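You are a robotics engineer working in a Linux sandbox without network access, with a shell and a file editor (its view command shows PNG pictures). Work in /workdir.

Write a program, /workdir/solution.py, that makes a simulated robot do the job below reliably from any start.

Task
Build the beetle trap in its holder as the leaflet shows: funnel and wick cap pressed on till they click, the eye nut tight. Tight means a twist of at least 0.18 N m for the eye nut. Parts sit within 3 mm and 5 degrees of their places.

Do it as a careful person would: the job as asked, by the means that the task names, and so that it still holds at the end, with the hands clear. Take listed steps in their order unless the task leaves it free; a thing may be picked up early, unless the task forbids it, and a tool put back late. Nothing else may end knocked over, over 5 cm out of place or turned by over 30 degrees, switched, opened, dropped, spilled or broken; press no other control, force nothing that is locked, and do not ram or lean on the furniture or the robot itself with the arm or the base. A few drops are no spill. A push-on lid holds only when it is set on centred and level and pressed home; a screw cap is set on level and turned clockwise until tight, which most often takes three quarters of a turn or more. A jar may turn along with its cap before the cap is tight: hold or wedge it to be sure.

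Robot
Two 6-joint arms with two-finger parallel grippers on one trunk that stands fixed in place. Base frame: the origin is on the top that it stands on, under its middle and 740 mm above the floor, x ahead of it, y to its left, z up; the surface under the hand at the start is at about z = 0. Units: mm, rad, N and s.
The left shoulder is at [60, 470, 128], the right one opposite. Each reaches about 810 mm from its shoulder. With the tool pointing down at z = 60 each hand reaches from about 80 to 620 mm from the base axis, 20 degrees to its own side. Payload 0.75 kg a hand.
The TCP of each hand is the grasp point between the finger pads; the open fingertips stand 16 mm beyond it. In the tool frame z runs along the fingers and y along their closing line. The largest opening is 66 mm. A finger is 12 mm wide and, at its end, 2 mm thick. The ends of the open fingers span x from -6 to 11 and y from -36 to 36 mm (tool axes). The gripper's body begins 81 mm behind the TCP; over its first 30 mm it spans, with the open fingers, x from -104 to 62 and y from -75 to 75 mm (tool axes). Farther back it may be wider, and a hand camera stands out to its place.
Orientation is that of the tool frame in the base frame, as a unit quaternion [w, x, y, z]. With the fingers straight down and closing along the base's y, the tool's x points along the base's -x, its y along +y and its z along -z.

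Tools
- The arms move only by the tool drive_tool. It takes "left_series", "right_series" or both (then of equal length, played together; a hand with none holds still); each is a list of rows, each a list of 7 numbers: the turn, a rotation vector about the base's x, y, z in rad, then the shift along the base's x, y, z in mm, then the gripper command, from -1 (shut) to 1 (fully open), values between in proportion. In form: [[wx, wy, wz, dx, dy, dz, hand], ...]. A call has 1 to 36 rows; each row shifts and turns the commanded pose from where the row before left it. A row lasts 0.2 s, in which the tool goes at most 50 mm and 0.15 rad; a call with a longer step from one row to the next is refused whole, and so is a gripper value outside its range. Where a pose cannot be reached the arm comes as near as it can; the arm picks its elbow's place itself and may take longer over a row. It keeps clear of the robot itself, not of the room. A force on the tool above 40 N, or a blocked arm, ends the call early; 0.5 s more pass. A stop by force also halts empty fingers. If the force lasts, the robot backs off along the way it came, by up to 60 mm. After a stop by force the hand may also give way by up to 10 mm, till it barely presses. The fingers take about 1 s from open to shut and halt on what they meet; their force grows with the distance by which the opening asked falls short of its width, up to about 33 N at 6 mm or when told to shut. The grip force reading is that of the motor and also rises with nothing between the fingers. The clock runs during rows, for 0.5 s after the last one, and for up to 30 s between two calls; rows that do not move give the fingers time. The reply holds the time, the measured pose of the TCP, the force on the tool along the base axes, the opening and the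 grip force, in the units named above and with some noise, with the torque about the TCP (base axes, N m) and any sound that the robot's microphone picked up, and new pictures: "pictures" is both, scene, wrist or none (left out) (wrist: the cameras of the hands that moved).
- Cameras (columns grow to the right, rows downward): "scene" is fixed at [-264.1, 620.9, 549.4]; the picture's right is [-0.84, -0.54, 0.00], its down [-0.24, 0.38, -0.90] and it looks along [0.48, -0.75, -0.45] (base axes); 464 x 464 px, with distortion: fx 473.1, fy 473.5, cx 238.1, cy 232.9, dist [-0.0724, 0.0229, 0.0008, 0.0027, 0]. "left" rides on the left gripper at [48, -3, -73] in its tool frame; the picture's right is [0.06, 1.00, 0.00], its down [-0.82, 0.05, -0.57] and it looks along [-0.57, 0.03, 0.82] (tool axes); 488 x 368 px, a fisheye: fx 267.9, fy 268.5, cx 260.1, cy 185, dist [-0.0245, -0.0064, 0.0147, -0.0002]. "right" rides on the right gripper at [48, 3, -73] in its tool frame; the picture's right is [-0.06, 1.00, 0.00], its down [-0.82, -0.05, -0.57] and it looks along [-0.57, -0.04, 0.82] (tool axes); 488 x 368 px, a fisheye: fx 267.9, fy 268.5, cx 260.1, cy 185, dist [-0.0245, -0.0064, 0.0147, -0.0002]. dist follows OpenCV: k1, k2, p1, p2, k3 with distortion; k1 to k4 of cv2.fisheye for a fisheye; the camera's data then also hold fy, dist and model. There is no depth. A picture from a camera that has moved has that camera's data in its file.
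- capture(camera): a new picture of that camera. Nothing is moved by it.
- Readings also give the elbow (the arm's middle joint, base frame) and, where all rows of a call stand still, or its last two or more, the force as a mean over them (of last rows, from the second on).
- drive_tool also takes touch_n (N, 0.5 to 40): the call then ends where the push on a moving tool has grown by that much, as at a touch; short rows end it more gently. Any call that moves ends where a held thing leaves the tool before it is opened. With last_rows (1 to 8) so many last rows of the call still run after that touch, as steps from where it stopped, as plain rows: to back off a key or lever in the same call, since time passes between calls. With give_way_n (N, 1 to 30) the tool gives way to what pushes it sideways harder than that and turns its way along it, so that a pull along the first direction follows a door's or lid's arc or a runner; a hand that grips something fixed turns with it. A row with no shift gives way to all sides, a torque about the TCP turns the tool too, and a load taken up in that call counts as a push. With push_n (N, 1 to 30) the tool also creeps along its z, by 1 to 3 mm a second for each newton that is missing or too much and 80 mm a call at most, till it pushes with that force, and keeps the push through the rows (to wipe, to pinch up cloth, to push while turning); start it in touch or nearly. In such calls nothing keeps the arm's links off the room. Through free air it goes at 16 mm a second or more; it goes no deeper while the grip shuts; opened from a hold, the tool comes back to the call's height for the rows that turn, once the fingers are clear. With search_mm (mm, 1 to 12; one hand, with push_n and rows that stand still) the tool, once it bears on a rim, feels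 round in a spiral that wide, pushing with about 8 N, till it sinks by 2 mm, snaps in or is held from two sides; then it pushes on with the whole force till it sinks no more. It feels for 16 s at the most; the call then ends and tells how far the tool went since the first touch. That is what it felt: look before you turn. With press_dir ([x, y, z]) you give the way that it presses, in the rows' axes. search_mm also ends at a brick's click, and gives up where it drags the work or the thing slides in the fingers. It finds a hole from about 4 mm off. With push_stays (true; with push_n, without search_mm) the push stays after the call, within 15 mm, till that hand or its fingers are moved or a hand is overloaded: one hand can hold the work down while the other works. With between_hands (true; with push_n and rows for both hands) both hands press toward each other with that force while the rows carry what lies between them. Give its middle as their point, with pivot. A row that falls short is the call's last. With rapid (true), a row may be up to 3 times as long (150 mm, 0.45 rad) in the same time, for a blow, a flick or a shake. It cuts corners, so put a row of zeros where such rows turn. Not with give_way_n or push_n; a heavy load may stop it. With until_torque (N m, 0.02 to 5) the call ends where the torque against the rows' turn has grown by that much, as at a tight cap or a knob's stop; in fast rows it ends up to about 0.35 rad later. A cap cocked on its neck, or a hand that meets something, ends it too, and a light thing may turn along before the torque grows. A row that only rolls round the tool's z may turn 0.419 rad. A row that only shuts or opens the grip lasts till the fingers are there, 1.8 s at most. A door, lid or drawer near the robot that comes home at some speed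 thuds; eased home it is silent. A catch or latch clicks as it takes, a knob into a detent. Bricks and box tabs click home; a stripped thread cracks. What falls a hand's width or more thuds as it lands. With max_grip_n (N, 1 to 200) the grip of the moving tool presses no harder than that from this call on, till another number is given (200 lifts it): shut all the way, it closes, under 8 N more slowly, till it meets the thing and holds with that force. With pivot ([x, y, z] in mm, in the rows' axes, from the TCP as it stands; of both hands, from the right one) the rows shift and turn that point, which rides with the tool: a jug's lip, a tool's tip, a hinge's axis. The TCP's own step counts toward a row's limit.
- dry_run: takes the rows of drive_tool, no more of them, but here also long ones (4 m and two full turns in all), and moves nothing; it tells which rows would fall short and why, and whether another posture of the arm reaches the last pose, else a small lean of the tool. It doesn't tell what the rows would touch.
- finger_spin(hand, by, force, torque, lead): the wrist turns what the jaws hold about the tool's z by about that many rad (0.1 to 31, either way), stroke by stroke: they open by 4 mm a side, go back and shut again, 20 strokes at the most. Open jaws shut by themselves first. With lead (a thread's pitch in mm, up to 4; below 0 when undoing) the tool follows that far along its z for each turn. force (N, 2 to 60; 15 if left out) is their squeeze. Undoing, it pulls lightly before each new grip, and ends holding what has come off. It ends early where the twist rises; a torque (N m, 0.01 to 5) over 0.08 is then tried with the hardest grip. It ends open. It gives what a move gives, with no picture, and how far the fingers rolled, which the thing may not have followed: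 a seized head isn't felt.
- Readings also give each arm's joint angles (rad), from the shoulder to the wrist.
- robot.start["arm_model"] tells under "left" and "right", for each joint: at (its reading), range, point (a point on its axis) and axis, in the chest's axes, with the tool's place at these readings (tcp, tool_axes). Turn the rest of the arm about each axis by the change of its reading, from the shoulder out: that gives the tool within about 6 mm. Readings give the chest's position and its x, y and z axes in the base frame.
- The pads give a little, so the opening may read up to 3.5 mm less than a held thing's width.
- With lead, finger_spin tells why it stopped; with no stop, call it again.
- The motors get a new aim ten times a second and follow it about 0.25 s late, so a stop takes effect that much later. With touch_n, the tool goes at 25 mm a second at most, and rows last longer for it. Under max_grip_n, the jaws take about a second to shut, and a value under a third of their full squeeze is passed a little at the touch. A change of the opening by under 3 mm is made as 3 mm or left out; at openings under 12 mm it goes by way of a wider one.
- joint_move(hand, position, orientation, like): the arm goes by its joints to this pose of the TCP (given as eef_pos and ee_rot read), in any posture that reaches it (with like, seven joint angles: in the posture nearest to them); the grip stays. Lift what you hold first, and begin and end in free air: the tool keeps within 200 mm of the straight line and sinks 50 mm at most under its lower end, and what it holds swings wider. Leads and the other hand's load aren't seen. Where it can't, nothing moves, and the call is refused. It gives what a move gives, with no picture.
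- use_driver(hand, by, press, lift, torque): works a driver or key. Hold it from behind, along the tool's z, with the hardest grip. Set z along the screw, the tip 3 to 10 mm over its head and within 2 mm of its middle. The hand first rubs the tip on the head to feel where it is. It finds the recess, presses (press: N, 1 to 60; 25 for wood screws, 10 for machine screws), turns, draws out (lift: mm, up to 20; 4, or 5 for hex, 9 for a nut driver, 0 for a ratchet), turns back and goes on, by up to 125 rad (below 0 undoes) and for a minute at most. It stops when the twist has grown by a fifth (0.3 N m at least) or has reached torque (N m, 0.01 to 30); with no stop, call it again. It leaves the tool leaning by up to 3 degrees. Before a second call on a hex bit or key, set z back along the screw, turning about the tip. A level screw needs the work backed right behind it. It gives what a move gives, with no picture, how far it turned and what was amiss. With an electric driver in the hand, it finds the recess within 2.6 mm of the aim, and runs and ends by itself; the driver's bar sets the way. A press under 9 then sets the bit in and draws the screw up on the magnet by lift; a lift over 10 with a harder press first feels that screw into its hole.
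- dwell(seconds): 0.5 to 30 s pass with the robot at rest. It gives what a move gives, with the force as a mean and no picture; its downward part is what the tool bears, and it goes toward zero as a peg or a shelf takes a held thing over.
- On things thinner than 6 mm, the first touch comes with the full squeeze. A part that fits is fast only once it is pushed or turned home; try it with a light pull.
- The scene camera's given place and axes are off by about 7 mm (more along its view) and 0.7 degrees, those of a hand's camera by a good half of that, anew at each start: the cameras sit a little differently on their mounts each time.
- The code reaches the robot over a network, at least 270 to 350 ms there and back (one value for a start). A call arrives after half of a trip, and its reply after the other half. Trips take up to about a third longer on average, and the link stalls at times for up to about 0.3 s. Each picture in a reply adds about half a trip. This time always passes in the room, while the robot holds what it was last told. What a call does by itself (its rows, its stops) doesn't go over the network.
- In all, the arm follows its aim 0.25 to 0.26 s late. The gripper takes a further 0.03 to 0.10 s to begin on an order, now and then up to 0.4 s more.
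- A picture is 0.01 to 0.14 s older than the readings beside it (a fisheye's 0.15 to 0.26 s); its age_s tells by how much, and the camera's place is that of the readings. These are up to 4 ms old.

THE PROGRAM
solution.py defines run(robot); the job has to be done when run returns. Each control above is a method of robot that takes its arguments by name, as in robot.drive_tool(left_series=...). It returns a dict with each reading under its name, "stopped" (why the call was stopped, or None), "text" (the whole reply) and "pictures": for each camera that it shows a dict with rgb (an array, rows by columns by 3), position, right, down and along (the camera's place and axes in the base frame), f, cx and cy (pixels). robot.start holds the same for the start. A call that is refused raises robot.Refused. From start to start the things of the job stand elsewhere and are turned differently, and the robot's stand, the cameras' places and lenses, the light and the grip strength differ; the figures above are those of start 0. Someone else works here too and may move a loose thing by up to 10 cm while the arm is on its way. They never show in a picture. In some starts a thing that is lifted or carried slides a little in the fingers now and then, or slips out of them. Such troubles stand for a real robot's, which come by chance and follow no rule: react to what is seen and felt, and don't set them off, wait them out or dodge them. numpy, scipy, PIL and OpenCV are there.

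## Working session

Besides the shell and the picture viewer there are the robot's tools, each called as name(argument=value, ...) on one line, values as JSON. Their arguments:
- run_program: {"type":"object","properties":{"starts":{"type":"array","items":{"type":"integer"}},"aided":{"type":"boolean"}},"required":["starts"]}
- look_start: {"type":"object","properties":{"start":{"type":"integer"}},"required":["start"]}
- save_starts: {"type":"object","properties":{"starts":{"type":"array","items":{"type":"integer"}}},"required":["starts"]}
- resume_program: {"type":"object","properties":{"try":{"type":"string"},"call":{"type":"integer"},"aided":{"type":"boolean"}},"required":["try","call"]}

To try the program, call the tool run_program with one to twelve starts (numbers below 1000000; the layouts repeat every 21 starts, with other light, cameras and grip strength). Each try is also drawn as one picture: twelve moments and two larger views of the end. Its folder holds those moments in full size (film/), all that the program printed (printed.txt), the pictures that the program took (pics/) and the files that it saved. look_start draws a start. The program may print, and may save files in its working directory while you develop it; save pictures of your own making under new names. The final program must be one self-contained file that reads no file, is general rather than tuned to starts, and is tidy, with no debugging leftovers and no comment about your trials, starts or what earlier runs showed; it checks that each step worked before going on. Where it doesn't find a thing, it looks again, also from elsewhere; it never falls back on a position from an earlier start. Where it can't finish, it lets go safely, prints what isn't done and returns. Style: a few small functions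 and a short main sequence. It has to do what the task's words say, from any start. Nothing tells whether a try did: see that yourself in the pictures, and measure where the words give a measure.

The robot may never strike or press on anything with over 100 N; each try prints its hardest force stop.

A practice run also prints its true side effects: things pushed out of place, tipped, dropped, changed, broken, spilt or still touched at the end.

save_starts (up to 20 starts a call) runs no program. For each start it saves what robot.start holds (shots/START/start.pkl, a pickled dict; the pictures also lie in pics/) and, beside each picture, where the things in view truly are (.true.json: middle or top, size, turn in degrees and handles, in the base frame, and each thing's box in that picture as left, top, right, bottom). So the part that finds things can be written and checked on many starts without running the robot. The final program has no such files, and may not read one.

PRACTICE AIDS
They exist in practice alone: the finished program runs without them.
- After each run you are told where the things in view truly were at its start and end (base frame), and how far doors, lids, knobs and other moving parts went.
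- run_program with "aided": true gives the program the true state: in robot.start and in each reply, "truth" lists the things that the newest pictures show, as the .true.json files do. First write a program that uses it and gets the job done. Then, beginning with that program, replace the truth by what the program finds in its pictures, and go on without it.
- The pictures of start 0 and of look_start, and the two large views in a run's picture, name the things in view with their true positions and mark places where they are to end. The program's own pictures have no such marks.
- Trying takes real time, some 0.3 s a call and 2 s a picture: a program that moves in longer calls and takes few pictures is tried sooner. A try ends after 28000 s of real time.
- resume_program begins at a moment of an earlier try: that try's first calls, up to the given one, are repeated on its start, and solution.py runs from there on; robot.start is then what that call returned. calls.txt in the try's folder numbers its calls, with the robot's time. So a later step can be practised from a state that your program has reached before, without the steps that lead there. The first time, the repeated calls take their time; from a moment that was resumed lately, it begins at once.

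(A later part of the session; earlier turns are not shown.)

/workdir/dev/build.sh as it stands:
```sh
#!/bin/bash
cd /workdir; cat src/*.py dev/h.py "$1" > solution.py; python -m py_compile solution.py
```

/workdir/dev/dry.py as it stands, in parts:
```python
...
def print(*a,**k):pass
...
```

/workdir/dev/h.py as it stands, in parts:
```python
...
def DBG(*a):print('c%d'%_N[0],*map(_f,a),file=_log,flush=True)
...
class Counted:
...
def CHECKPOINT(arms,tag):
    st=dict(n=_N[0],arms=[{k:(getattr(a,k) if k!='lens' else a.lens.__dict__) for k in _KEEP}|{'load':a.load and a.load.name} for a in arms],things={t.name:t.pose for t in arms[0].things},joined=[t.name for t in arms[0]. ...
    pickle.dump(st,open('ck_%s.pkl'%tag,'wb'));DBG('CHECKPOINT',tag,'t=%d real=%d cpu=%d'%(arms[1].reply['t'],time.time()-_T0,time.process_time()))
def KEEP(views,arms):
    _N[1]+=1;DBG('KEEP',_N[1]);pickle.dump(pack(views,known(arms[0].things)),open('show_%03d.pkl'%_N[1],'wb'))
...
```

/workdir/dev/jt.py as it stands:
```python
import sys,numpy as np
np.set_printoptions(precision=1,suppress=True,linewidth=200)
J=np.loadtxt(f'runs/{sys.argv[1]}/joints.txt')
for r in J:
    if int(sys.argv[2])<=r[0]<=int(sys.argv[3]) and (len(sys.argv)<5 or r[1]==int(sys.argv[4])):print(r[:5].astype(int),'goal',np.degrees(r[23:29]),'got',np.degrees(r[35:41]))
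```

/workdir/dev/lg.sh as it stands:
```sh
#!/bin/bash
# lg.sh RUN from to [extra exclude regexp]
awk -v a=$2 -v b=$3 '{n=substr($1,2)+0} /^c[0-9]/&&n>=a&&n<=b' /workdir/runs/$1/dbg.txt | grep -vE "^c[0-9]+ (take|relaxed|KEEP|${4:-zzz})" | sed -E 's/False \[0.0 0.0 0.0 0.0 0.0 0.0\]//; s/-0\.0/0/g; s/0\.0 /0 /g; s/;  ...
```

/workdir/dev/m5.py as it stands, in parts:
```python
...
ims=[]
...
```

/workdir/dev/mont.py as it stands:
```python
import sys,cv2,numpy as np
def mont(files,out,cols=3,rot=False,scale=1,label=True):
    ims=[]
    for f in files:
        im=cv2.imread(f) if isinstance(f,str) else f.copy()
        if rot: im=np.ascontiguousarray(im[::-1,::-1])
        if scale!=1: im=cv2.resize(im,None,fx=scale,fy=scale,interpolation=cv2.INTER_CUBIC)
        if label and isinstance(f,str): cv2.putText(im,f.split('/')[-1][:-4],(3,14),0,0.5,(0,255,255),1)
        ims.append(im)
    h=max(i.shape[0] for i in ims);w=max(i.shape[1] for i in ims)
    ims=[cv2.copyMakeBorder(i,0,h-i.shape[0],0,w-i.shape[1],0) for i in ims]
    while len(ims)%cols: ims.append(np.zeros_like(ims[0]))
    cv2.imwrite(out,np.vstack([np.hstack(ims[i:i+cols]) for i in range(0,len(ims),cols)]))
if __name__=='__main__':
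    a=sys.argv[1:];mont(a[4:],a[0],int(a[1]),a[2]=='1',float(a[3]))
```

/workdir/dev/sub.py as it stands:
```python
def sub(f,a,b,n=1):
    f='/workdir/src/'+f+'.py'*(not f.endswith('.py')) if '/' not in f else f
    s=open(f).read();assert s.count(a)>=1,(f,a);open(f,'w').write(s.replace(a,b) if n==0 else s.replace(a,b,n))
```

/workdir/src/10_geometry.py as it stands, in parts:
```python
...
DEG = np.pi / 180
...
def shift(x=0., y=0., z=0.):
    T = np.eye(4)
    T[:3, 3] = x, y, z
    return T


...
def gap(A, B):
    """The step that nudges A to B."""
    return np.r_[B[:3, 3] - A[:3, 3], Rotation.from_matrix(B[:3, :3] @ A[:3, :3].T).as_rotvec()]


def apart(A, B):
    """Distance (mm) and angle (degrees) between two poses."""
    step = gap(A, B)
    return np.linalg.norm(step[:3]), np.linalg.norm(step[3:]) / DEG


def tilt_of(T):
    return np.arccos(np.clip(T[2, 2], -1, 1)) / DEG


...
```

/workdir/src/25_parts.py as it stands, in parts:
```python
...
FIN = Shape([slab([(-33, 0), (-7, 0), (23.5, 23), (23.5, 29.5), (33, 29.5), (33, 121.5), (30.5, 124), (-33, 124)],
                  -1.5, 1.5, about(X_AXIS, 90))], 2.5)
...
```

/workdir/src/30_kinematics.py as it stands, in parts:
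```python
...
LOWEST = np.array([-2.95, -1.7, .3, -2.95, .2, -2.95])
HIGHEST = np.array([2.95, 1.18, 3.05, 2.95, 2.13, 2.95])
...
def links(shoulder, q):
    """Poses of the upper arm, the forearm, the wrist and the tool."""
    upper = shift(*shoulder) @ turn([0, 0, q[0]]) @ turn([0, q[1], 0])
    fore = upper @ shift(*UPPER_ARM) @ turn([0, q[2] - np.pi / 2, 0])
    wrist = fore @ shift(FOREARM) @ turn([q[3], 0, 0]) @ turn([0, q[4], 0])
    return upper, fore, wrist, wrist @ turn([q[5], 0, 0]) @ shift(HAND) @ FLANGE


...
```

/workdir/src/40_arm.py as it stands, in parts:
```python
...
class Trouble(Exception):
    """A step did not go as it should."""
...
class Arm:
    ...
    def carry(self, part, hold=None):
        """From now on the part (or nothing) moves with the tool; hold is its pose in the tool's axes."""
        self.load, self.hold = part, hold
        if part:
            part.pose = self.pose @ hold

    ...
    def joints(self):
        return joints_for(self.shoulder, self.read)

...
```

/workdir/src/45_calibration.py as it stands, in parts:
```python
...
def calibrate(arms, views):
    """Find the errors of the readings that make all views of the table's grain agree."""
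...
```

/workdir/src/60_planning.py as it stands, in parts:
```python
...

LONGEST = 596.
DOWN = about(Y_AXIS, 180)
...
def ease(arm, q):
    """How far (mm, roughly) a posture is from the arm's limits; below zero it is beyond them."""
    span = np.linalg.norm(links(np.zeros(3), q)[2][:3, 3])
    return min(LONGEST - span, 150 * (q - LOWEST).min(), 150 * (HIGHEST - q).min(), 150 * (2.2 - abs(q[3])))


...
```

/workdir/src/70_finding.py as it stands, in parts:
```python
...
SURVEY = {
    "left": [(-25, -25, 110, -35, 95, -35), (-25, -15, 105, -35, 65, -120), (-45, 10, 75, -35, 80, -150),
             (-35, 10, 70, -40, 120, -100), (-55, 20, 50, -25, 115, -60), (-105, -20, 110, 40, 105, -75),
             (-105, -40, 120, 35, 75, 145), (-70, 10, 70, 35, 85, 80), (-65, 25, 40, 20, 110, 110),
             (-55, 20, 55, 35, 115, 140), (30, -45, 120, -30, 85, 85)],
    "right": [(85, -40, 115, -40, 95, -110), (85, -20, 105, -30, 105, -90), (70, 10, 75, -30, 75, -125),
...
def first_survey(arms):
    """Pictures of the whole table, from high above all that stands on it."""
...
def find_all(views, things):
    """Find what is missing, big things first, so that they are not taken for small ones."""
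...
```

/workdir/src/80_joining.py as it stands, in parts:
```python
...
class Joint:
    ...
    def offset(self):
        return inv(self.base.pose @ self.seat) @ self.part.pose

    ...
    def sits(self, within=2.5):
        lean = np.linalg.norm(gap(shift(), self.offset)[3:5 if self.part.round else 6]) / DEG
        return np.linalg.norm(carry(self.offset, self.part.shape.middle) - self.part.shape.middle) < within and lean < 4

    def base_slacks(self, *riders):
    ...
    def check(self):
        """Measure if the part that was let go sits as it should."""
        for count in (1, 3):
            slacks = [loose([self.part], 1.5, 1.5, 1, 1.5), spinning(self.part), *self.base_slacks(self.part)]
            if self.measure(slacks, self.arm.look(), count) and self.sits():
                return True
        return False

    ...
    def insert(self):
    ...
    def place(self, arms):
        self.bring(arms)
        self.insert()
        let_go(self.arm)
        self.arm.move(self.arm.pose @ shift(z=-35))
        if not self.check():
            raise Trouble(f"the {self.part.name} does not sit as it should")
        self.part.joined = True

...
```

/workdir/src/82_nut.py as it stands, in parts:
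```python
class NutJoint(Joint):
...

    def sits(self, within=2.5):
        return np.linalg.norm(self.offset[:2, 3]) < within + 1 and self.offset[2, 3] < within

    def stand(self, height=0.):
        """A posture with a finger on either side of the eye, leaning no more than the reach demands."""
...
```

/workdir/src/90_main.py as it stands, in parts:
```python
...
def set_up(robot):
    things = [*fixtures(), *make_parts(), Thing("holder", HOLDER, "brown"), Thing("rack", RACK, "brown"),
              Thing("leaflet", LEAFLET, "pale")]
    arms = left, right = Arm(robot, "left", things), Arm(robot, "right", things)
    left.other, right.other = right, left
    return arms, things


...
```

```bash
cd /workdir && for s in 29 36 41 49; do echo == $s; a=$(grep "CHECKPOINT jar" runs/041_start$s/dbg.txt | cut -d' ' -f1 | tr -d c); b=$(grep "CHECKPOINT strainer" runs/041_start$s/dbg.txt | cut -d' ' -f1 | tr -d c); dev/lg.sh 041_start$s $((a+1)) $b "follow|CHECK" | cut -c1-135; done; echo; grep -B5 "missed the nut" runs/041_start32/dbg.txt | cut -c1-130
```

```text
== 29
c107 #7 recheck strainer 81 [-0.7 -0.6 -0.8 0.4 0.3 0.1] E<1 -7 -1 t0 y-1> 0s
c112 grip strainer 0.00 9.40 23.50
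c114 TROUBLE the hand missed the strainer
c117 over table strainer left [399.0 50.8 0.0]
c119 EVENT strainer truly off by [-40.7 61.7 1.1] tilt 0
c119 #8 recheck strainer 0 [1.3 -0.7 0 0 0 -0.3] E<42 -62 -1 t0 y-1> 1s
c119 TROUBLE the strainer is not where it was
c168 #10 shows_at strainer 1 [-0.4 2.5 0 0.3 0.1 -2.0] E<40 -59 -1 t1 y-3> 1s
c168 find strainer 0.56 [372.3 205.6 -0.4] 0.15
c168 over table strainer left [364.3 -3.2 0.0]
c171 #11 recheck strainer 83 [-1.4 -0.4 -0.9 0.3 0.3 0.1] E<1 -7 -1 t0 y-1> 0s
c176 grip strainer 8.20 9.40 32.70
c179 #12 watch_hold strainer 83 [0.3 0.5 0.7 0.4 0.1 -1.0] E<1 -6 -1 t-0 y-1> 0s
c182 set down [-0.2 -1.3 -0.4 0.1 -0.1 0.3]
c184 moves strainer ('right', 1)
c188 #13 recheck strainer 83 [-2.0 0.5 -0.9 0 0.2 -0.4] E<-2 -5 -1 t0 y-1> 0s
c193 grip strainer 8.50 9.40 33.00
c201 #14 sight strainer 64 74 [1.0 -0.8 0.6 -0.4 -0.1 0.4] E<-2 -4 -1 t0 y-0> E<-1 -5 -2 t0 y-0> 0s
c201 measured strainer [1.4 0.5 85.8 -1.0 -0.1 -0.2]
c212 press 4 [0.9 0.9 2.0 0.2 -0.2 -0.1] [2.2 3.0 15.7]
c221 #15 check strainer 46 88 [-1.2 -0.5 -0.2 -0.7 1.0 -9.9] E<-3 -5 -2 t1 y-10> E<-2 -5 -2 t0 y-0> 3s
c221 measured strainer [-0.2 -0.7 0.8 -0.8 0.7 -9.9]
c228 #16 check strainer 47 86 [0.1 -0.7 0.1 -0.7 0.2 -0.8] E<-3 -6 -2 t2 y-11> E<-2 -5 -2 t0 y-0> 6s
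c228 measured strainer [-0.2 -1.3 0.7 -1.4 0.7 -10.7]
c228 TROUBLE the strainer does not sit as it should
c234 moves strainer ('right', 0)
c238 #17 recheck strainer 50 [-1.1 1.1 0.1 -0.6 0 -7.1] E<-4 -4 -2 t2 y-18> 1s
c243 grip strainer 8.20 9.40 33.10
c252 #18 sight strainer 67 76 [0.8 0.1 1.1 1.7 -0.2 11.6] E<-2 -5 0 t-0 y-2> E<-2 -5 -1 t1 y-0> 0s
c252 measured strainer [0.1 1.2 86.2 1.3 -0.1 11.7]
c263 press 4 [-0.7 -0.2 1.6 0.2 0 0.2] [0.2 1.8 7.2]
c271 #19 check strainer 41 87 [0 0.7 -0.8 -1.2 -0.2 -0.8] E<-3 -5 -1 t0 y-2> E<-2 -4 -2 t0 y-0> 3s
c271 measured strainer [-0.5 -0.2 1.1 -0.4 -0.1 0.1]
c271 moves funnel ('right', 15)
== 36
c106 #7 recheck strainer 72 [0.3 0.8 0 -0.4 -0.1 0.0] E<3 2 -0 t0 y-0> 0s
c111 grip strainer 8.40 9.40 33.50
c120 #8 sight strainer 63 82 [0.2 -0.2 -0.3 -0.1 -0.3 0] E<3 -0 -0 t0 y-0> E<3 -0 -1 t0 y-0> 0s
c120 measured strainer [-0.1 -0.2 85.1 -0.3 0.3 0]
c131 press 4 [0.6 0.3 0.6 0 -0.2 -0.1] [1.8 2.9 17.0]
c139 #9 check strainer 42 83 [0 0.1 0.3 -0.1 -0.9 10.6] E<3 0 -1 t1 y11> E<2 1 -1 t0 y-0> 3s
c139 measured strainer [1.1 -1.0 0.8 -0.6 -0.4 10.4]
c149 #10 check strainer 52 81 [0.1 -0.2 -0.2 -0.7 -0.4 2.2] E<3 0 -1 t1 y13> E<2 1 -1 t0 y-0> 6s
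c149 measured strainer [0.5 -1.3 0.9 -1.0 0.4 12.5]
c149 TROUBLE the strainer does not sit as it should
c152 moves strainer ('right', 0)
c156 #11 recheck strainer 41 [0 0.2 0.1 -0.2 -0.3 4.1] E<3 0 -1 t1 y17> 1s
c156 TROUBLE the strainer is not where it was
c208 #13 shows_at strainer 52 [0.9 1.8 0.9 2.0 -0.6 -0.2] E<3 1 -1 t2 y0> 0s
c208 moves strainer ('right', 0)
c210 #14 recheck strainer 40 [-0.1 0 0.1 -0.1 -0.2 -6.5] E<3 1 -1 t2 y-6> 1s
c215 grip strainer 8.40 9.40 33.40
c224 #15 sight strainer 66 79 [0.6 -1.5 0.8 -1.7 -0.2 6.2] E<4 -1 -0 t-0 y-1> E<3 -1 -1 t0 y-0> 0s
c224 measured strainer [-2.2 0 86.8 0 1.6 6.5]
c235 press 4 [-0.3 -1.1 1.1 -0.1 0.3 -0.1] [0.3 -0.3 13.1]
c243 #16 check strainer 40 85 [-0.3 0.4 -0.1 -0.2 -0.1 -8.6] E<2 -1 -1 t1 y-9> E<2 -0 -1 t0 y-0> 3s
c243 measured strainer [-0.8 -1.0 0.7 0.2 0.7 -8.7]
c252 #17 check strainer 49 85 [0.3 0.2 0 0.4 -0.5 8.5] E<3 -0 -1 t1 y-1> E<3 -0 -1 t0 y-0> 6s
c252 measured strainer [-0.3 -1.4 0.9 -0.4 0.2 -0.2]
c252 moves funnel ('right', 30)
== 41
c106 #7 recheck strainer 83 [-0.5 -0.5 0.1 0.4 -0.3 0.3] E<0 -3 -1 t1 y-1> 0s
c111 grip strainer 0.00 9.40 25.70
c113 TROUBLE the hand missed the strainer
c115 moves strainer ('right', 20)
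c117 EVENT strainer truly off by [10.6 62.1 0.5] tilt 0
c117 #8 recheck strainer 2 [-0.2 4.5 0.1 0 0 0.8] E<-11 -58 -0 t1 y0> 1s
c117 TROUBLE the strainer is not where it was
c172 #10 shows_at strainer 5 [0.7 8.6 -0.4 -0.8 0.2 0.2] E<-10 -54 -1 t1 y-1> 1s
c172 find strainer 0.57 [440.6 89.0 -0.6] 0.15
c172 over table strainer left [147.5 -22.6 0.0]
c175 #11 recheck strainer 79 [0 -1.6 -0.3 0.5 0 0.0] E<2 -5 -1 t1 y-1> 0s
c180 grip strainer 8.30 9.40 33.10
c184 #12 watch_hold strainer 73 [-0.8 0.3 0.2 1.1 -0.5 1.2] E<2 -1 -1 t1 y-1> 0s
c187 set down [-0.3 0.2 -0.4 -0.3 0 -0.2]
c189 moves strainer ('right', 0)
c192 #13 recheck strainer 72 [-1.2 0.7 -0.3 -0.1 -0.5 1.9] E<1 0 -0 t1 y-1> 0s
c197 grip strainer 8.60 9.40 33.30
c206 #14 sight strainer 53 81 [0 -1.2 0.7 0.9 0.5 -0.3] E<0 -2 0 t1 y0> E<1 -1 -1 t1 y-0> 8s
c206 measured strainer [-0.4 -0.9 84.4 0.2 0.8 -0.5]
c217 press 4 [0.4 0.9 1.1 0.1 -0.1 -0.1] [1.1 2.7 13.2]
c225 #15 check strainer 40 78 [-0.7 0 0.3 -1.2 0 -0.2] E<0 -2 0 t1 y-1> E<0 -2 -1 t0 y-1> 3s
c225 measured strainer [0 0.8 1.6 -0.2 -0.3 0]
c225 moves funnel ('right', 15)
== 49
c105 #7 recheck strainer 79 [1.1 0.5 -0.5 -0.1 -0.1 -1.3] E<-4 1 -1 t0 y-1> 0s
c110 grip strainer 8.50 9.40 29.00
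c118 REACH n: row 20 (row 20: the arm can't take that pose from this posture; short by 10 mm and 0.017 rad)
c118 TROUBLE the left arm was stopped on its way
c118 moves strainer ('right', 0)
c119 REACH n: row 26 (row 26: the arm can't take that pose from this posture; short by 6.0 mm and 0.017 rad)
c119 TROUBLE the left arm was stopped on its way
c119 moves strainer ('right', 0)
c127 #8 sight strainer 67 78 [-0.2 -0.7 0.3 -1.7 -0.1 10.2] E<-4 1 0 t1 y-0> E<-5 0 -1 t0 y-0> 0s
c127 measured strainer [0.1 -1.1 87.1 -0.1 -1.5 9.8]
c138 press 4 [0 0.3 1.7 -0.1 0.2 -0.2] [-1.0 1.3 7.8]
c146 #9 check strainer 52 77 [-0.3 -0.2 -0.2 -0.3 0 -0.6] E<-5 1 -1 t0 y-1> E<-3 1 -1 t0 y-1> 3s
c146 measured strainer [1.2 -0.3 0.5 -0.2 -0.2 0.4]
c146 moves funnel ('right', 30)

c362 CHECKPOINT roof t=1083 real=1792 cpu=180
c362 moves nut ('right', 80)
c365 #29 recheck nut 73 [0.3 0.1 -0.7 -4.7 1.6 -2.7] E<0 3 -0 t-1 y0> 0s
c368 REACH an: row 3 (row 3: the arm would meet the robot's body; short by 4.0 mm and 0.0 rad)
c368 grip nut 33.00 20.00 0.10
c370 TROUBLE the hand missed the nut
```

```bash
cd /workdir && ls shots 2>/dev/null | tr '\n' ' '; python dev/jt.py 041_start49 112 122 0; cat src/45_calibration.py
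```

```text
0 1 10 11 12 13 14 15 16 17 18 19 2 20 3 4 5 6 7 8 9 [115   0   1  27   0] goal [-33.9  37.5  83.4 -72.9  83.9  73.9] got [-33.7  37.7  83.  -72.3  84.1  73.1]
[118   0   0  77   0] goal [  61.2  -50.9   95.  -170.7  116.1  -18.5] got [  61.2  -50.9   95.  -170.7  116.1  -18.5]
[119   0   0  37   0] goal [-100.   -53.3   98.7   52.7   90.3  -81.1] got [-100.   -53.3   98.7   52.7   90.3  -81.1]
[120   0   1  30   0] goal [  0. -40. 115.   0.  95.   0.] got [  1.2 -39.9 114.7  -0.5  94.9   0.8]


# ---------------------------------------------------------------- calibration on the table's grain

def table_grid(step):
    x, y = np.meshgrid(np.arange(-70, 620, step), np.arange(-700, 640, step))
    return np.dstack([x, y, 0 * x]).astype(np.float32)


def learn_looks(arm, views):
    """Find the wood's colour in this camera, and mask the fingers: they are dark in every view."""
    bright = np.percentile([v.rgb.max(2) for v in views], 70, axis=0)
    fingers = (bright < .62 * np.median(bright[:100, 100:])).astype(np.uint8)
    fingers = cv2.dilate(fingers, np.ones((9, 9), np.uint8)) > 0
    from_above = [view.light_and_chroma()[1][~fingers] for view in views if view.pose[2, 2] < -.9]
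    arm.wood = np.median(np.concatenate(from_above), 0)
    for view in views:
        view.masked = fingers


def grain_map(view, grid):
    """The wood grain as seen from straight above, and where this view shows it."""
    light, chroma = view.light_and_chroma()
    wood = (abs(chroma - view.arm.wood - [.02, -.03]) < [.11, .15]).all(2) & ~view.masked
    wood = cv2.morphologyEx(wood.astype(np.uint8), cv2.MORPH_CLOSE, np.ones((3, 3), np.uint8))
    wood = cv2.erode(wood, np.ones((5, 5), np.uint8), borderValue=0)
    uv = np.concatenate([view.pixels(rows) for rows in np.array_split(grid, 16)], dtype=np.float32)
    near = ((grid - np.float32(view.pose[:3, 3])) ** 2).sum(2) < 700 * view.pose[2, 3]
    shown = (cv2.remap(wood, uv, None, cv2.INTER_NEAREST) * near).astype(np.float32)
    grey = cv2.remap(light + chroma[..., 0] / 2, uv, None, cv2.INTER_LINEAR) * shown
    fine, coarse = (cv2.GaussianBlur(grey, (0, 0), s) / (cv2.GaussianBlur(shown, (0, 0), s) + 1e-6)
                    for s in (.8, 3.5))
    return np.uint8(128.5 + 3000 * np.clip(fine - coarse, -.04, .04) * shown), shown > 0


def match_patch(patch, window):
    """Offset of a patch from the middle of a window and that offset's weights, or None."""
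    score = cv2.matchTemplate(window, patch, cv2.TM_CCOEFF_NORMED)
    _, best, _, (x, y) = cv2.minMaxLoc(score)
    if best < .45 or min(x, y) < 1 or max(x, y) > len(score) - 2:
        return None
    s = score[y - 1:y + 2, x - 1:x + 2].astype(float)
    twist = (s[0, 2] + s[2, 0] - s[2, 2] - s[0, 0]) / 4
    peak = np.array([[2 * best - s[1, 2] - s[1, 0], twist], [twist, 2 * best - s[2, 1] - s[0, 1]]])
    if np.linalg.eigvalsh(peak)[0] < .005:
        return None
    offset = np.linalg.solve(peak, [s[1, 2] - s[1, 0], s[2, 1] - s[0, 1]]) / 2 + [x, y] - len(score) // 2
    return offset, np.linalg.cholesky(peak * 10 / (1.02 - best)).T


def grain_ties(views, step, reach, half=18):
    """Spots of the table seen in two views: the views' numbers, both rays, and weights."""
    grid, pad, ties = table_grid(step), half + reach, []
    maps, shown = zip(*(grain_map(view, grid) for view in views))
    full = [cv2.blur(np.float32(s), (2 * half + 1,) * 2)[pad:-pad:half + 4, pad:-pad:half + 4] > .7 for s in shown]
    for i, j in itertools.combinations(range(len(views)), 2):
        for a, b in np.argwhere(full[i] & full[j]) * (half + 4) + pad:
            match = match_patch(maps[i][a - half:a + half + 1, b - half:b + half + 1],
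                                maps[j][a - pad:a + pad + 1, b - pad:b + pad + 1])
            if match:
                rays = [carry(inv(views[i].pose), grid[a, b]),
                        carry(inv(views[j].pose), grid[a, b] + [*match[0] * step, 0])]
                ties.append(((i, j), rays, match[1] / step))
    return [np.array(column) for column in zip(*ties)]


def tie_misfit(views, pairs, rays, weights):
    """How far apart the rays of each tie meet the table, and how that changes with the views' poses."""
    poses = np.array([view.pose for view in views])[pairs]
    d = np.einsum("nkij,nkj->nki", poses[..., :3, :3], rays)
    d *= (-poses[..., 2, 3] / d[..., 2])[..., None]
    spots = poses[..., :2, 3] + d[..., :2]
    along = np.concatenate([np.broadcast_to(np.eye(2), (len(d), 2, 2, 2)), -d[..., :2, None] / d[..., 2:, None]], 3)
    slopes = weights[:, None] @ np.concatenate([along, np.cross(d[:, :, None], along)], 3)
    J, n = np.zeros((len(d), 2, len(views), 6)), np.arange(len(d))
    J[n, :, pairs[:, 0]], J[n, :, pairs[:, 1]] = slopes[:, 0], -slopes[:, 1]
    return np.einsum("nij,nj->ni", weights, spots[:, 0] - spots[:, 1]), J.reshape(2 * len(d), -1)


def apply_errors(arms, views, errors):
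    """Hand out the arms' and the views' errors; returns how the views' poses change with them."""
    n = len(ERROR_SIZES)
    slopes = np.eye(6 * len(views), len(errors), 2 * n).reshape(len(views), 6, -1)
    for k, view in enumerate(views):
        own = slice(n * arms.index(view.arm), n * arms.index(view.arm) + n)
        view.arm.errors = errors[own]
        pose = view.pose_for(errors[own])
        view.pose = nudge(pose, errors[2 * n + 6 * k:][:6])
        slopes[k, :, own] = np.array([gap(pose, view.pose_for(errors[own] + d)) for d in np.eye(n) * 1e-4]).T * 1e4
    return slopes.reshape(6 * len(views), -1)


def calibrate(arms, views):
    """Find the errors of the readings that make all views of the table's grain agree."""
    for arm in arms:
        learn_looks(arm, [view for view in views if view.arm is arm])
    sizes = np.r_[ERROR_SIZES, ERROR_SIZES, np.tile([.2] * 3 + [.001] * 3, len(views))]
    x = np.zeros(len(sizes))
    for step, reach, widths in ((2.5, 22, [20, 15, 10, 7, 5, 4, 3, 2, 2]), (2, 8, [5, 4, 3, 2, 1.5, 1.5]),
                                (1.25, 4, [2, 1.5, 1, 1, 1])):
        ties = grain_ties(views, step, reach)
        for width in widths:
            B = apply_errors(arms, views, x * sizes) * sizes
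            misfit, J = tie_misfit(views, *ties)
            weighted = J.T * np.repeat(.5 / (1 + (misfit ** 2).sum(1) / width ** 2) ** 2, 2)
            x -= np.linalg.solve(B.T @ (weighted @ J) @ B + np.eye(len(x)), B.T @ (weighted @ misfit.ravel()) + x)
        apply_errors(arms, views, x * sizes)
    if np.median(np.linalg.norm(misfit, axis=1)) > 1.5:
        raise Trouble("the views of the table do not agree")
```

save_starts(starts=[100,101,102,103,104,105,106,107,108,109,110,111,112,113,114,115,116,117,118,119])

```text
shots/100: start.pkl, pics/000_scene.true.json, pics/000_right.true.json, pics/000_left.true.json
shots/101: start.pkl, pics/000_scene.true.json, pics/000_right.true.json, pics/000_left.true.json
shots/102: start.pkl, pics/000_scene.true.json, pics/000_right.true.json, pics/000_left.true.json
shots/103: start.pkl, pics/000_scene.true.json, pics/000_right.true.json, pics/000_left.true.json
shots/104: start.pkl, pics/000_scene.true.json, pics/000_right.true.json, pics/000_left.true.json
shots/105: start.pkl, pics/000_scene.true.json, pics/000_right.true.json, pics/000_left.true.json
shots/106: start.pkl, pics/000_scene.true.json, pics/000_right.true.json, pics/000_left.true.json
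shots/107: start.pkl, pics/000_scene.true.json, pics/000_right.true.json, pics/000_left.true.json
shots/108: start.pkl, pics/000_scene.true.json, pics/000_right.true.json, pics/000_left.true.json
shots/109: start.pkl, pics/000_scene.true.json, pics/000_right.true.json, pics/000_left.true.json
shots/110: start.pkl, pics/000_scene.true.json, pics/000_right.true.json, pics/000_left.true.json
shots/111: start.pkl, pics/000_scene.true.json, pics/000_right.true.json, pics/000_left.true.json
shots/112: start.pkl, pics/000_scene.true.json, pics/000_right.true.json, pics/000_left.true.json
shots/113: start.pkl, pics/000_scene.true.json, pics/000_right.true.json, pics/000_left.true.json
shots/114: start.pkl, pics/000_scene.true.json, pics/000_right.true.json, pics/000_left.true.json
shots/115: start.pkl, pics/000_scene.true.json, pics/000_right.true.json, pics/000_left.true.json
shots/116: start.pkl, pics/000_scene.true.json, pics/000_right.true.json, pics/000_left.true.json
shots/117: start.pkl, pics/000_scene.true.json, pics/000_right.true.json, pics/000_left.true.json
shots/118: start.pkl, pics/000_scene.true.json, pics/000_right.true.json, pics/000_left.true.json
shots/119: start.pkl, pics/000_scene.true.json, pics/000_right.true.json, pics/000_left.true.json
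```

save_starts(starts=[120,121,122,123,124,125,126,127,128,129,130,131,132,133,134,135,136,137,138,139])

```text
shots/120: start.pkl, pics/000_scene.true.json, pics/000_right.true.json, pics/000_left.true.json
shots/121: start.pkl, pics/000_scene.true.json, pics/000_right.true.json, pics/000_left.true.json
shots/122: start.pkl, pics/000_scene.true.json, pics/000_right.true.json, pics/000_left.true.json
shots/123: start.pkl, pics/000_scene.true.json, pics/000_right.true.json, pics/000_left.true.json
shots/124: start.pkl, pics/000_scene.true.json, pics/000_right.true.json, pics/000_left.true.json
shots/125: start.pkl, pics/000_scene.true.json, pics/000_right.true.json, pics/000_left.true.json
shots/126: start.pkl, pics/000_scene.true.json, pics/000_right.true.json, pics/000_left.true.json
shots/127: start.pkl, pics/000_scene.true.json, pics/000_right.true.json, pics/000_left.true.json
shots/128: start.pkl, pics/000_scene.true.json, pics/000_right.true.json, pics/000_left.true.json
shots/129: start.pkl, pics/000_scene.true.json, pics/000_right.true.json, pics/000_left.true.json
shots/130: start.pkl, pics/000_scene.true.json, pics/000_right.true.json, pics/000_left.true.json
shots/131: start.pkl, pics/000_scene.true.json, pics/000_right.true.json, pics/000_left.true.json
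shots/132: start.pkl, pics/000_scene.true.json, pics/000_right.true.json, pics/000_left.true.json
shots/133: start.pkl, pics/000_scene.true.json, pics/000_right.true.json, pics/000_left.true.json
shots/134: start.pkl, pics/000_scene.true.json, pics/000_right.true.json, pics/000_left.true.json
shots/135: start.pkl, pics/000_scene.true.json, pics/000_right.true.json, pics/000_left.true.json
shots/136: start.pkl, pics/000_scene.true.json, pics/000_right.true.json, pics/000_left.true.json
shots/137: start.pkl, pics/000_scene.true.json, pics/000_right.true.json, pics/000_left.true.json
shots/138: start.pkl, pics/000_scene.true.json, pics/000_right.true.json, pics/000_left.true.json
shots/139: start.pkl, pics/000_scene.true.json, pics/000_right.true.json, pics/000_left.true.json
```

save_starts(starts=[140,141,142,143,144,145,146,147,148,149,150,151,152,153,154,155,156,157,158,159])

```text
shots/140: start.pkl, pics/000_scene.true.json, pics/000_right.true.json, pics/000_left.true.json
shots/141: start.pkl, pics/000_scene.true.json, pics/000_right.true.json, pics/000_left.true.json
shots/142: start.pkl, pics/000_scene.true.json, pics/000_right.true.json, pics/000_left.true.json
shots/143: start.pkl, pics/000_scene.true.json, pics/000_right.true.json, pics/000_left.true.json
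shots/144: start.pkl, pics/000_scene.true.json, pics/000_right.true.json, pics/000_left.true.json
shots/145: start.pkl, pics/000_scene.true.json, pics/000_right.true.json, pics/000_left.true.json
shots/146: start.pkl, pics/000_scene.true.json, pics/000_right.true.json, pics/000_left.true.json
shots/147: start.pkl, pics/000_scene.true.json, pics/000_right.true.json, pics/000_left.true.json
shots/148: start.pkl, pics/000_scene.true.json, pics/000_right.true.json, pics/000_left.true.json
shots/149: start.pkl, pics/000_scene.true.json, pics/000_right.true.json, pics/000_left.true.json
shots/150: start.pkl, pics/000_scene.true.json, pics/000_right.true.json, pics/000_left.true.json
shots/151: start.pkl, pics/000_scene.true.json, pics/000_right.true.json, pics/000_left.true.json
shots/152: start.pkl, pics/000_scene.true.json, pics/000_right.true.json, pics/000_left.true.json
shots/153: start.pkl, pics/000_scene.true.json, pics/000_right.true.json, pics/000_left.true.json
shots/154: start.pkl, pics/000_scene.true.json, pics/000_right.true.json, pics/000_left.true.json
shots/155: start.pkl, pics/000_scene.true.json, pics/000_right.true.json, pics/000_left.true.json
shots/156: start.pkl, pics/000_scene.true.json, pics/000_right.true.json, pics/000_left.true.json
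shots/157: start.pkl, pics/000_scene.true.json, pics/000_right.true.json, pics/000_left.true.json
shots/158: start.pkl, pics/000_scene.true.json, pics/000_right.true.json, pics/000_left.true.json
shots/159: start.pkl, pics/000_scene.true.json, pics/000_right.true.json, pics/000_left.true.json
```

```bash
cd /workdir && cat > dev/sheet.py <<'E'
import sys,cv2,numpy as np
S=eval(sys.argv[1]);ims=[]
for s in S:
    im=cv2.imread(f'shots/{s}/pics/000_scene.png')[130:400,40:420];im=cv2.resize(im,(190,135),interpolation=cv2.INTER_AREA);cv2.putText(im,str(s),(2,130),0,.5,(255,255,0),1);ims.append(im)
while len(ims)%10:ims.append(0*ims[0])
cv2.imwrite('m.png',np.vstack([np.hstack(ims[i:i+10]) for i in range(0,len(ims),10)]))
E
python dev/sheet.py "range(100,160)"
```

```text
(no output)
```

View /workdir/m.png

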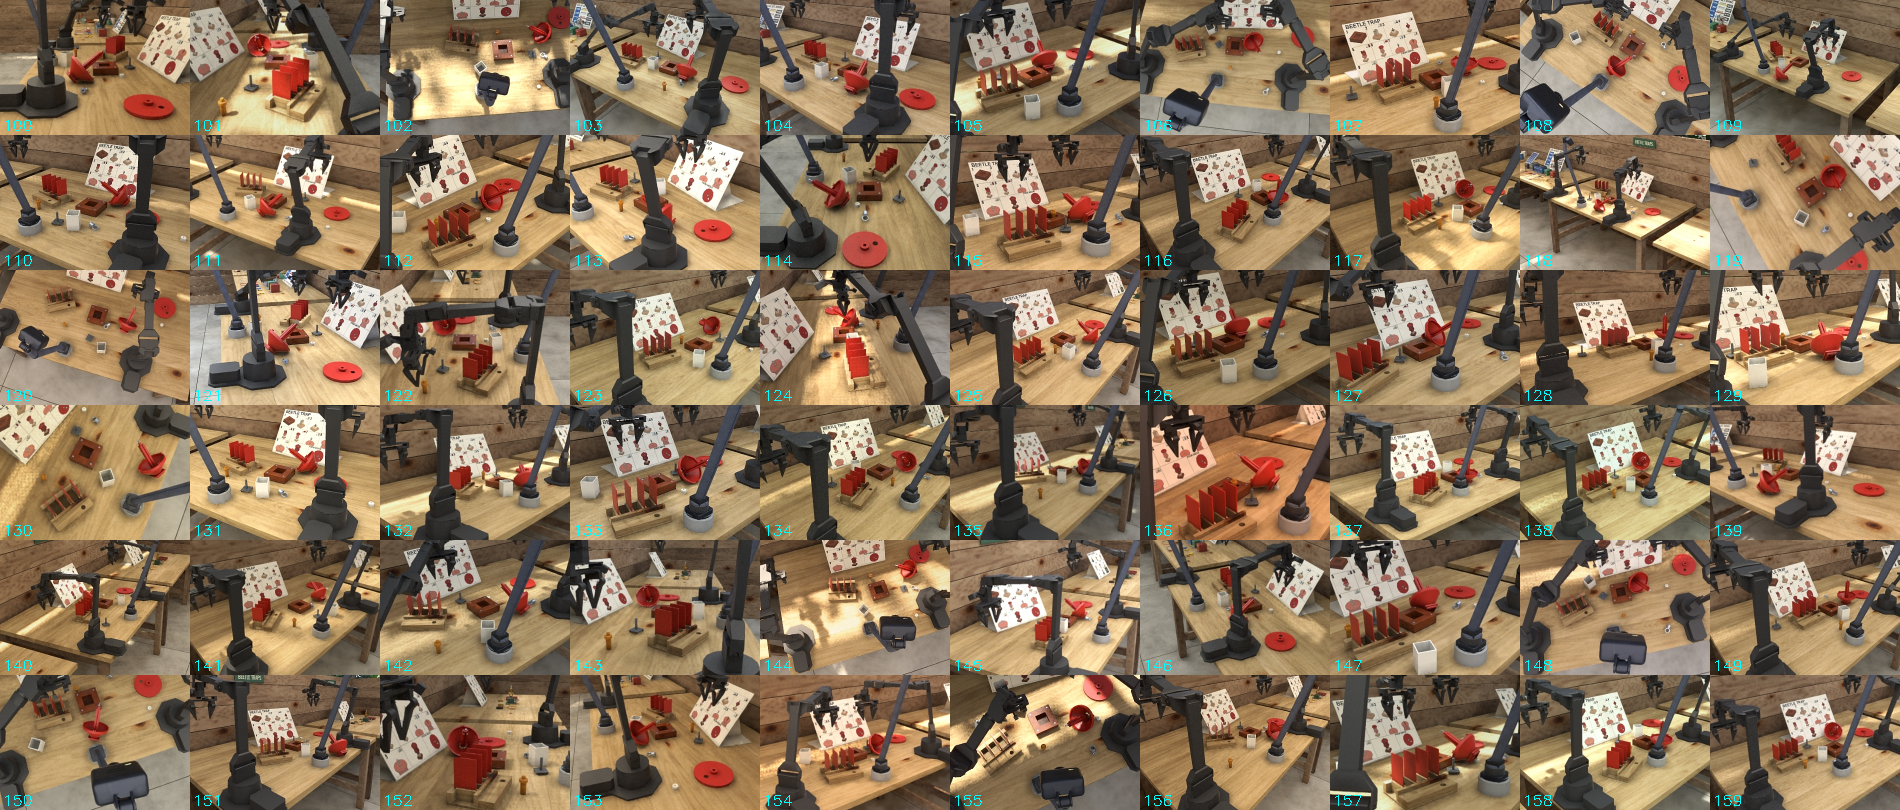

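```bash
cd /workdir && export OMP_NUM_THREADS=1 OPENBLAS_NUM_THREADS=1; cat > /tmp/w1.py <<'E'
exec(open('/workdir/dev/lib.py').read())
R=[]
for d in glob.glob('runs/041_start*')+glob.glob('runs/037_start*'):
    J=np.loadtxt(d+'/joints.txt')
    for r in J:
        if r[2]:
            q=r[23:29];R.append((links(np.zeros(3),q*[0,1,1,0,0,0])[2][0,3],d[-2:],int(r[0]),int(r[3]),np.degrees(abs(r[35:41]-q)).round(1)))
R.sort(key=lambda r:r[0])
for r in R[:40:3]:print(*r)
print(np.percentile([r[0] for r in R],[.5,1,2,5,10]))
for side in SURVEY:print([round(links(np.zeros(3),np.array(q)*DEG*[0,1,1,0,0,0])[2][0,3]) for q in SURVEY[side]])
E
python /tmp/w1.py; cat /tmp/t2.py
```

```text
79.4744968031938 25 521 22 [3.8 0.3 1.3 2.7 1.8 3.3]
119.71833781079874 37 26 36 [1.  0.3 0.  0.7 0.4 0.8]
119.71833781079874 34 102 35 [0.8 0.3 0.  0.4 0.4 0.4]
119.71833781079874 34 201 35 [1.1 0.3 0.1 0.7 0.2 0.6]
119.71833781079874 38 26 36 [0.6 0.2 0.1 0.4 0.2 0. ]
119.71833781079874 41 134 35 [0.2 0.1 0.2 0.3 0.2 0. ]
119.71833781079874 49 26 36 [0.1 0.4 0.  0.  0.4 0.3]
119.71833781079874 29 26 36 [0.4 0.2 0.2 0.4 0.  0.2]
119.71833781079874 29 950 35 [3.6 0.2 2.3 2.1 3.2 2.6]
119.71833781079874 28 540 34 [1.  0.7 6.2 0.8 5.6 2.6]
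119.71833781079874 22 26 36 [0.6 0.  0.2 0.6 0.2 0. ]
119.71833781079874 26 26 36 [0.3 0.2 0.1 0.1 0.2 0.1]
119.71833781079874 23 645 35 [3.6 0.5 0.2 2.3 2.1 3. ]
119.71833781079874 27 228 35 [1.  0.3 0.4 0.6 0.8 0.3]
[119.72 125.38 142.52 142.52 200.39]
[226, 280, 410, 406, 440, 253, 148, 406, 453, 448, 120]
[143, 252, 410, 417, 253, 349, 200, 400, 125, 463, 463, 200, 143, 279]
exec(open('/workdir/dev/lib.py').read())
for s in eval(sys.argv[1]):
    arms,things=load_world(s);out=[]
    for name in ('nut','vial','cap','strainer','jar','roof','funnel'):
        part=named(things,name)
        if part.pose is None:continue
        r=np.linalg.norm(part.middle[:2]-arms[1].shoulder[:2])
        if r<230:out.append('%s r%d pick%d'%(name,r,len(list(Planner(arms,part).moves(part.pose,None)))))
    print(s,*out,flush=True)
a=arms[1];print([round(Space(a).clearance(np.array([0,x,90,0,90,0])*DEG,66)) for x in (-90,-60,-30,0,30)],[round(Space(a,extra=()).around(carry(links(a.shoulder,np.array([0,x,90,0,90,0])*DEG)[0],UPPER_LINK.cloud),10)) for x in (-90,-60,-30,0,30,50,60,67)])
```

```bash
cd /workdir && cat > /tmp/e3.py <<'E'
import sys;sys.path.insert(0,'/workdir/dev')
from sub import sub
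sub('60_planning','''    span = np.linalg.norm(links(np.zeros(3), q)[2][:3, 3])
    return min(LONGEST - span, 150 * (q - LOWEST).min(), 150 * (HIGHEST - q).min(), 150 * (2.2 - abs(q[3])))
''','''    out, _, up = links(np.zeros(3), np.r_[0, q[1:]])[2][:3, 3]
    return min(LONGEST - np.hypot(out, up), out - NEAREST, 150 * min(*(q - LOWEST), *(HIGHEST - q), 2.2 - abs(q[3])))
''')
sub('60_planning','LONGEST = 596.','LONGEST, NEAREST = 596., 95.  # the wrist from the shoulder, and ahead of its upright axis')
sub('80_joining','''        lean = np.linalg.norm(gap(shift(), self.offset)[3:5 if self.part.round else 6]) / DEG
        return np.linalg.norm(carry(self.offset, self.part.shape.middle) - self.part.shape.middle) < within and lean < 4
''','''        """Whether the part is neither too high, aside nor askew; the seat itself keeps it from being too low."""
        x, y, z = carry(self.offset, self.part.shape.middle) - self.part.shape.middle
        askew = apart(shift(), self.offset)[1] if self.part.shape is FIN else tilt_of(self.offset)
        return max(np.hypot(x, y) - .5, z) < within and askew < 4
''')
sub('82_nut','''    def sits(self, within=2.5):
        return np.linalg.norm(self.offset[:2, 3]) < within + 1 and self.offset[2, 3] < within

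''','')
sub('80_joining','''        if not self.check():
            raise Trouble(f"the {self.part.name} does not sit''','''        if not (self.check() or self.clicks):
            raise Trouble(f"the {self.part.name} does not sit''')
E
python /tmp/e3.py; cat > dev/surv.py <<'E'
def run(robot):
    try:
        arms,things=set_up(Counted(robot));views=first_survey(arms)
        try:calibrate(arms,views);find_all(views,things)
        finally:KEEP(views,arms);CHECKPOINT(arms,'found')
    except Exception:DBG(traceback.format_exc())
E
dev/build.sh dev/surv.py
```

```text
(no output)
```

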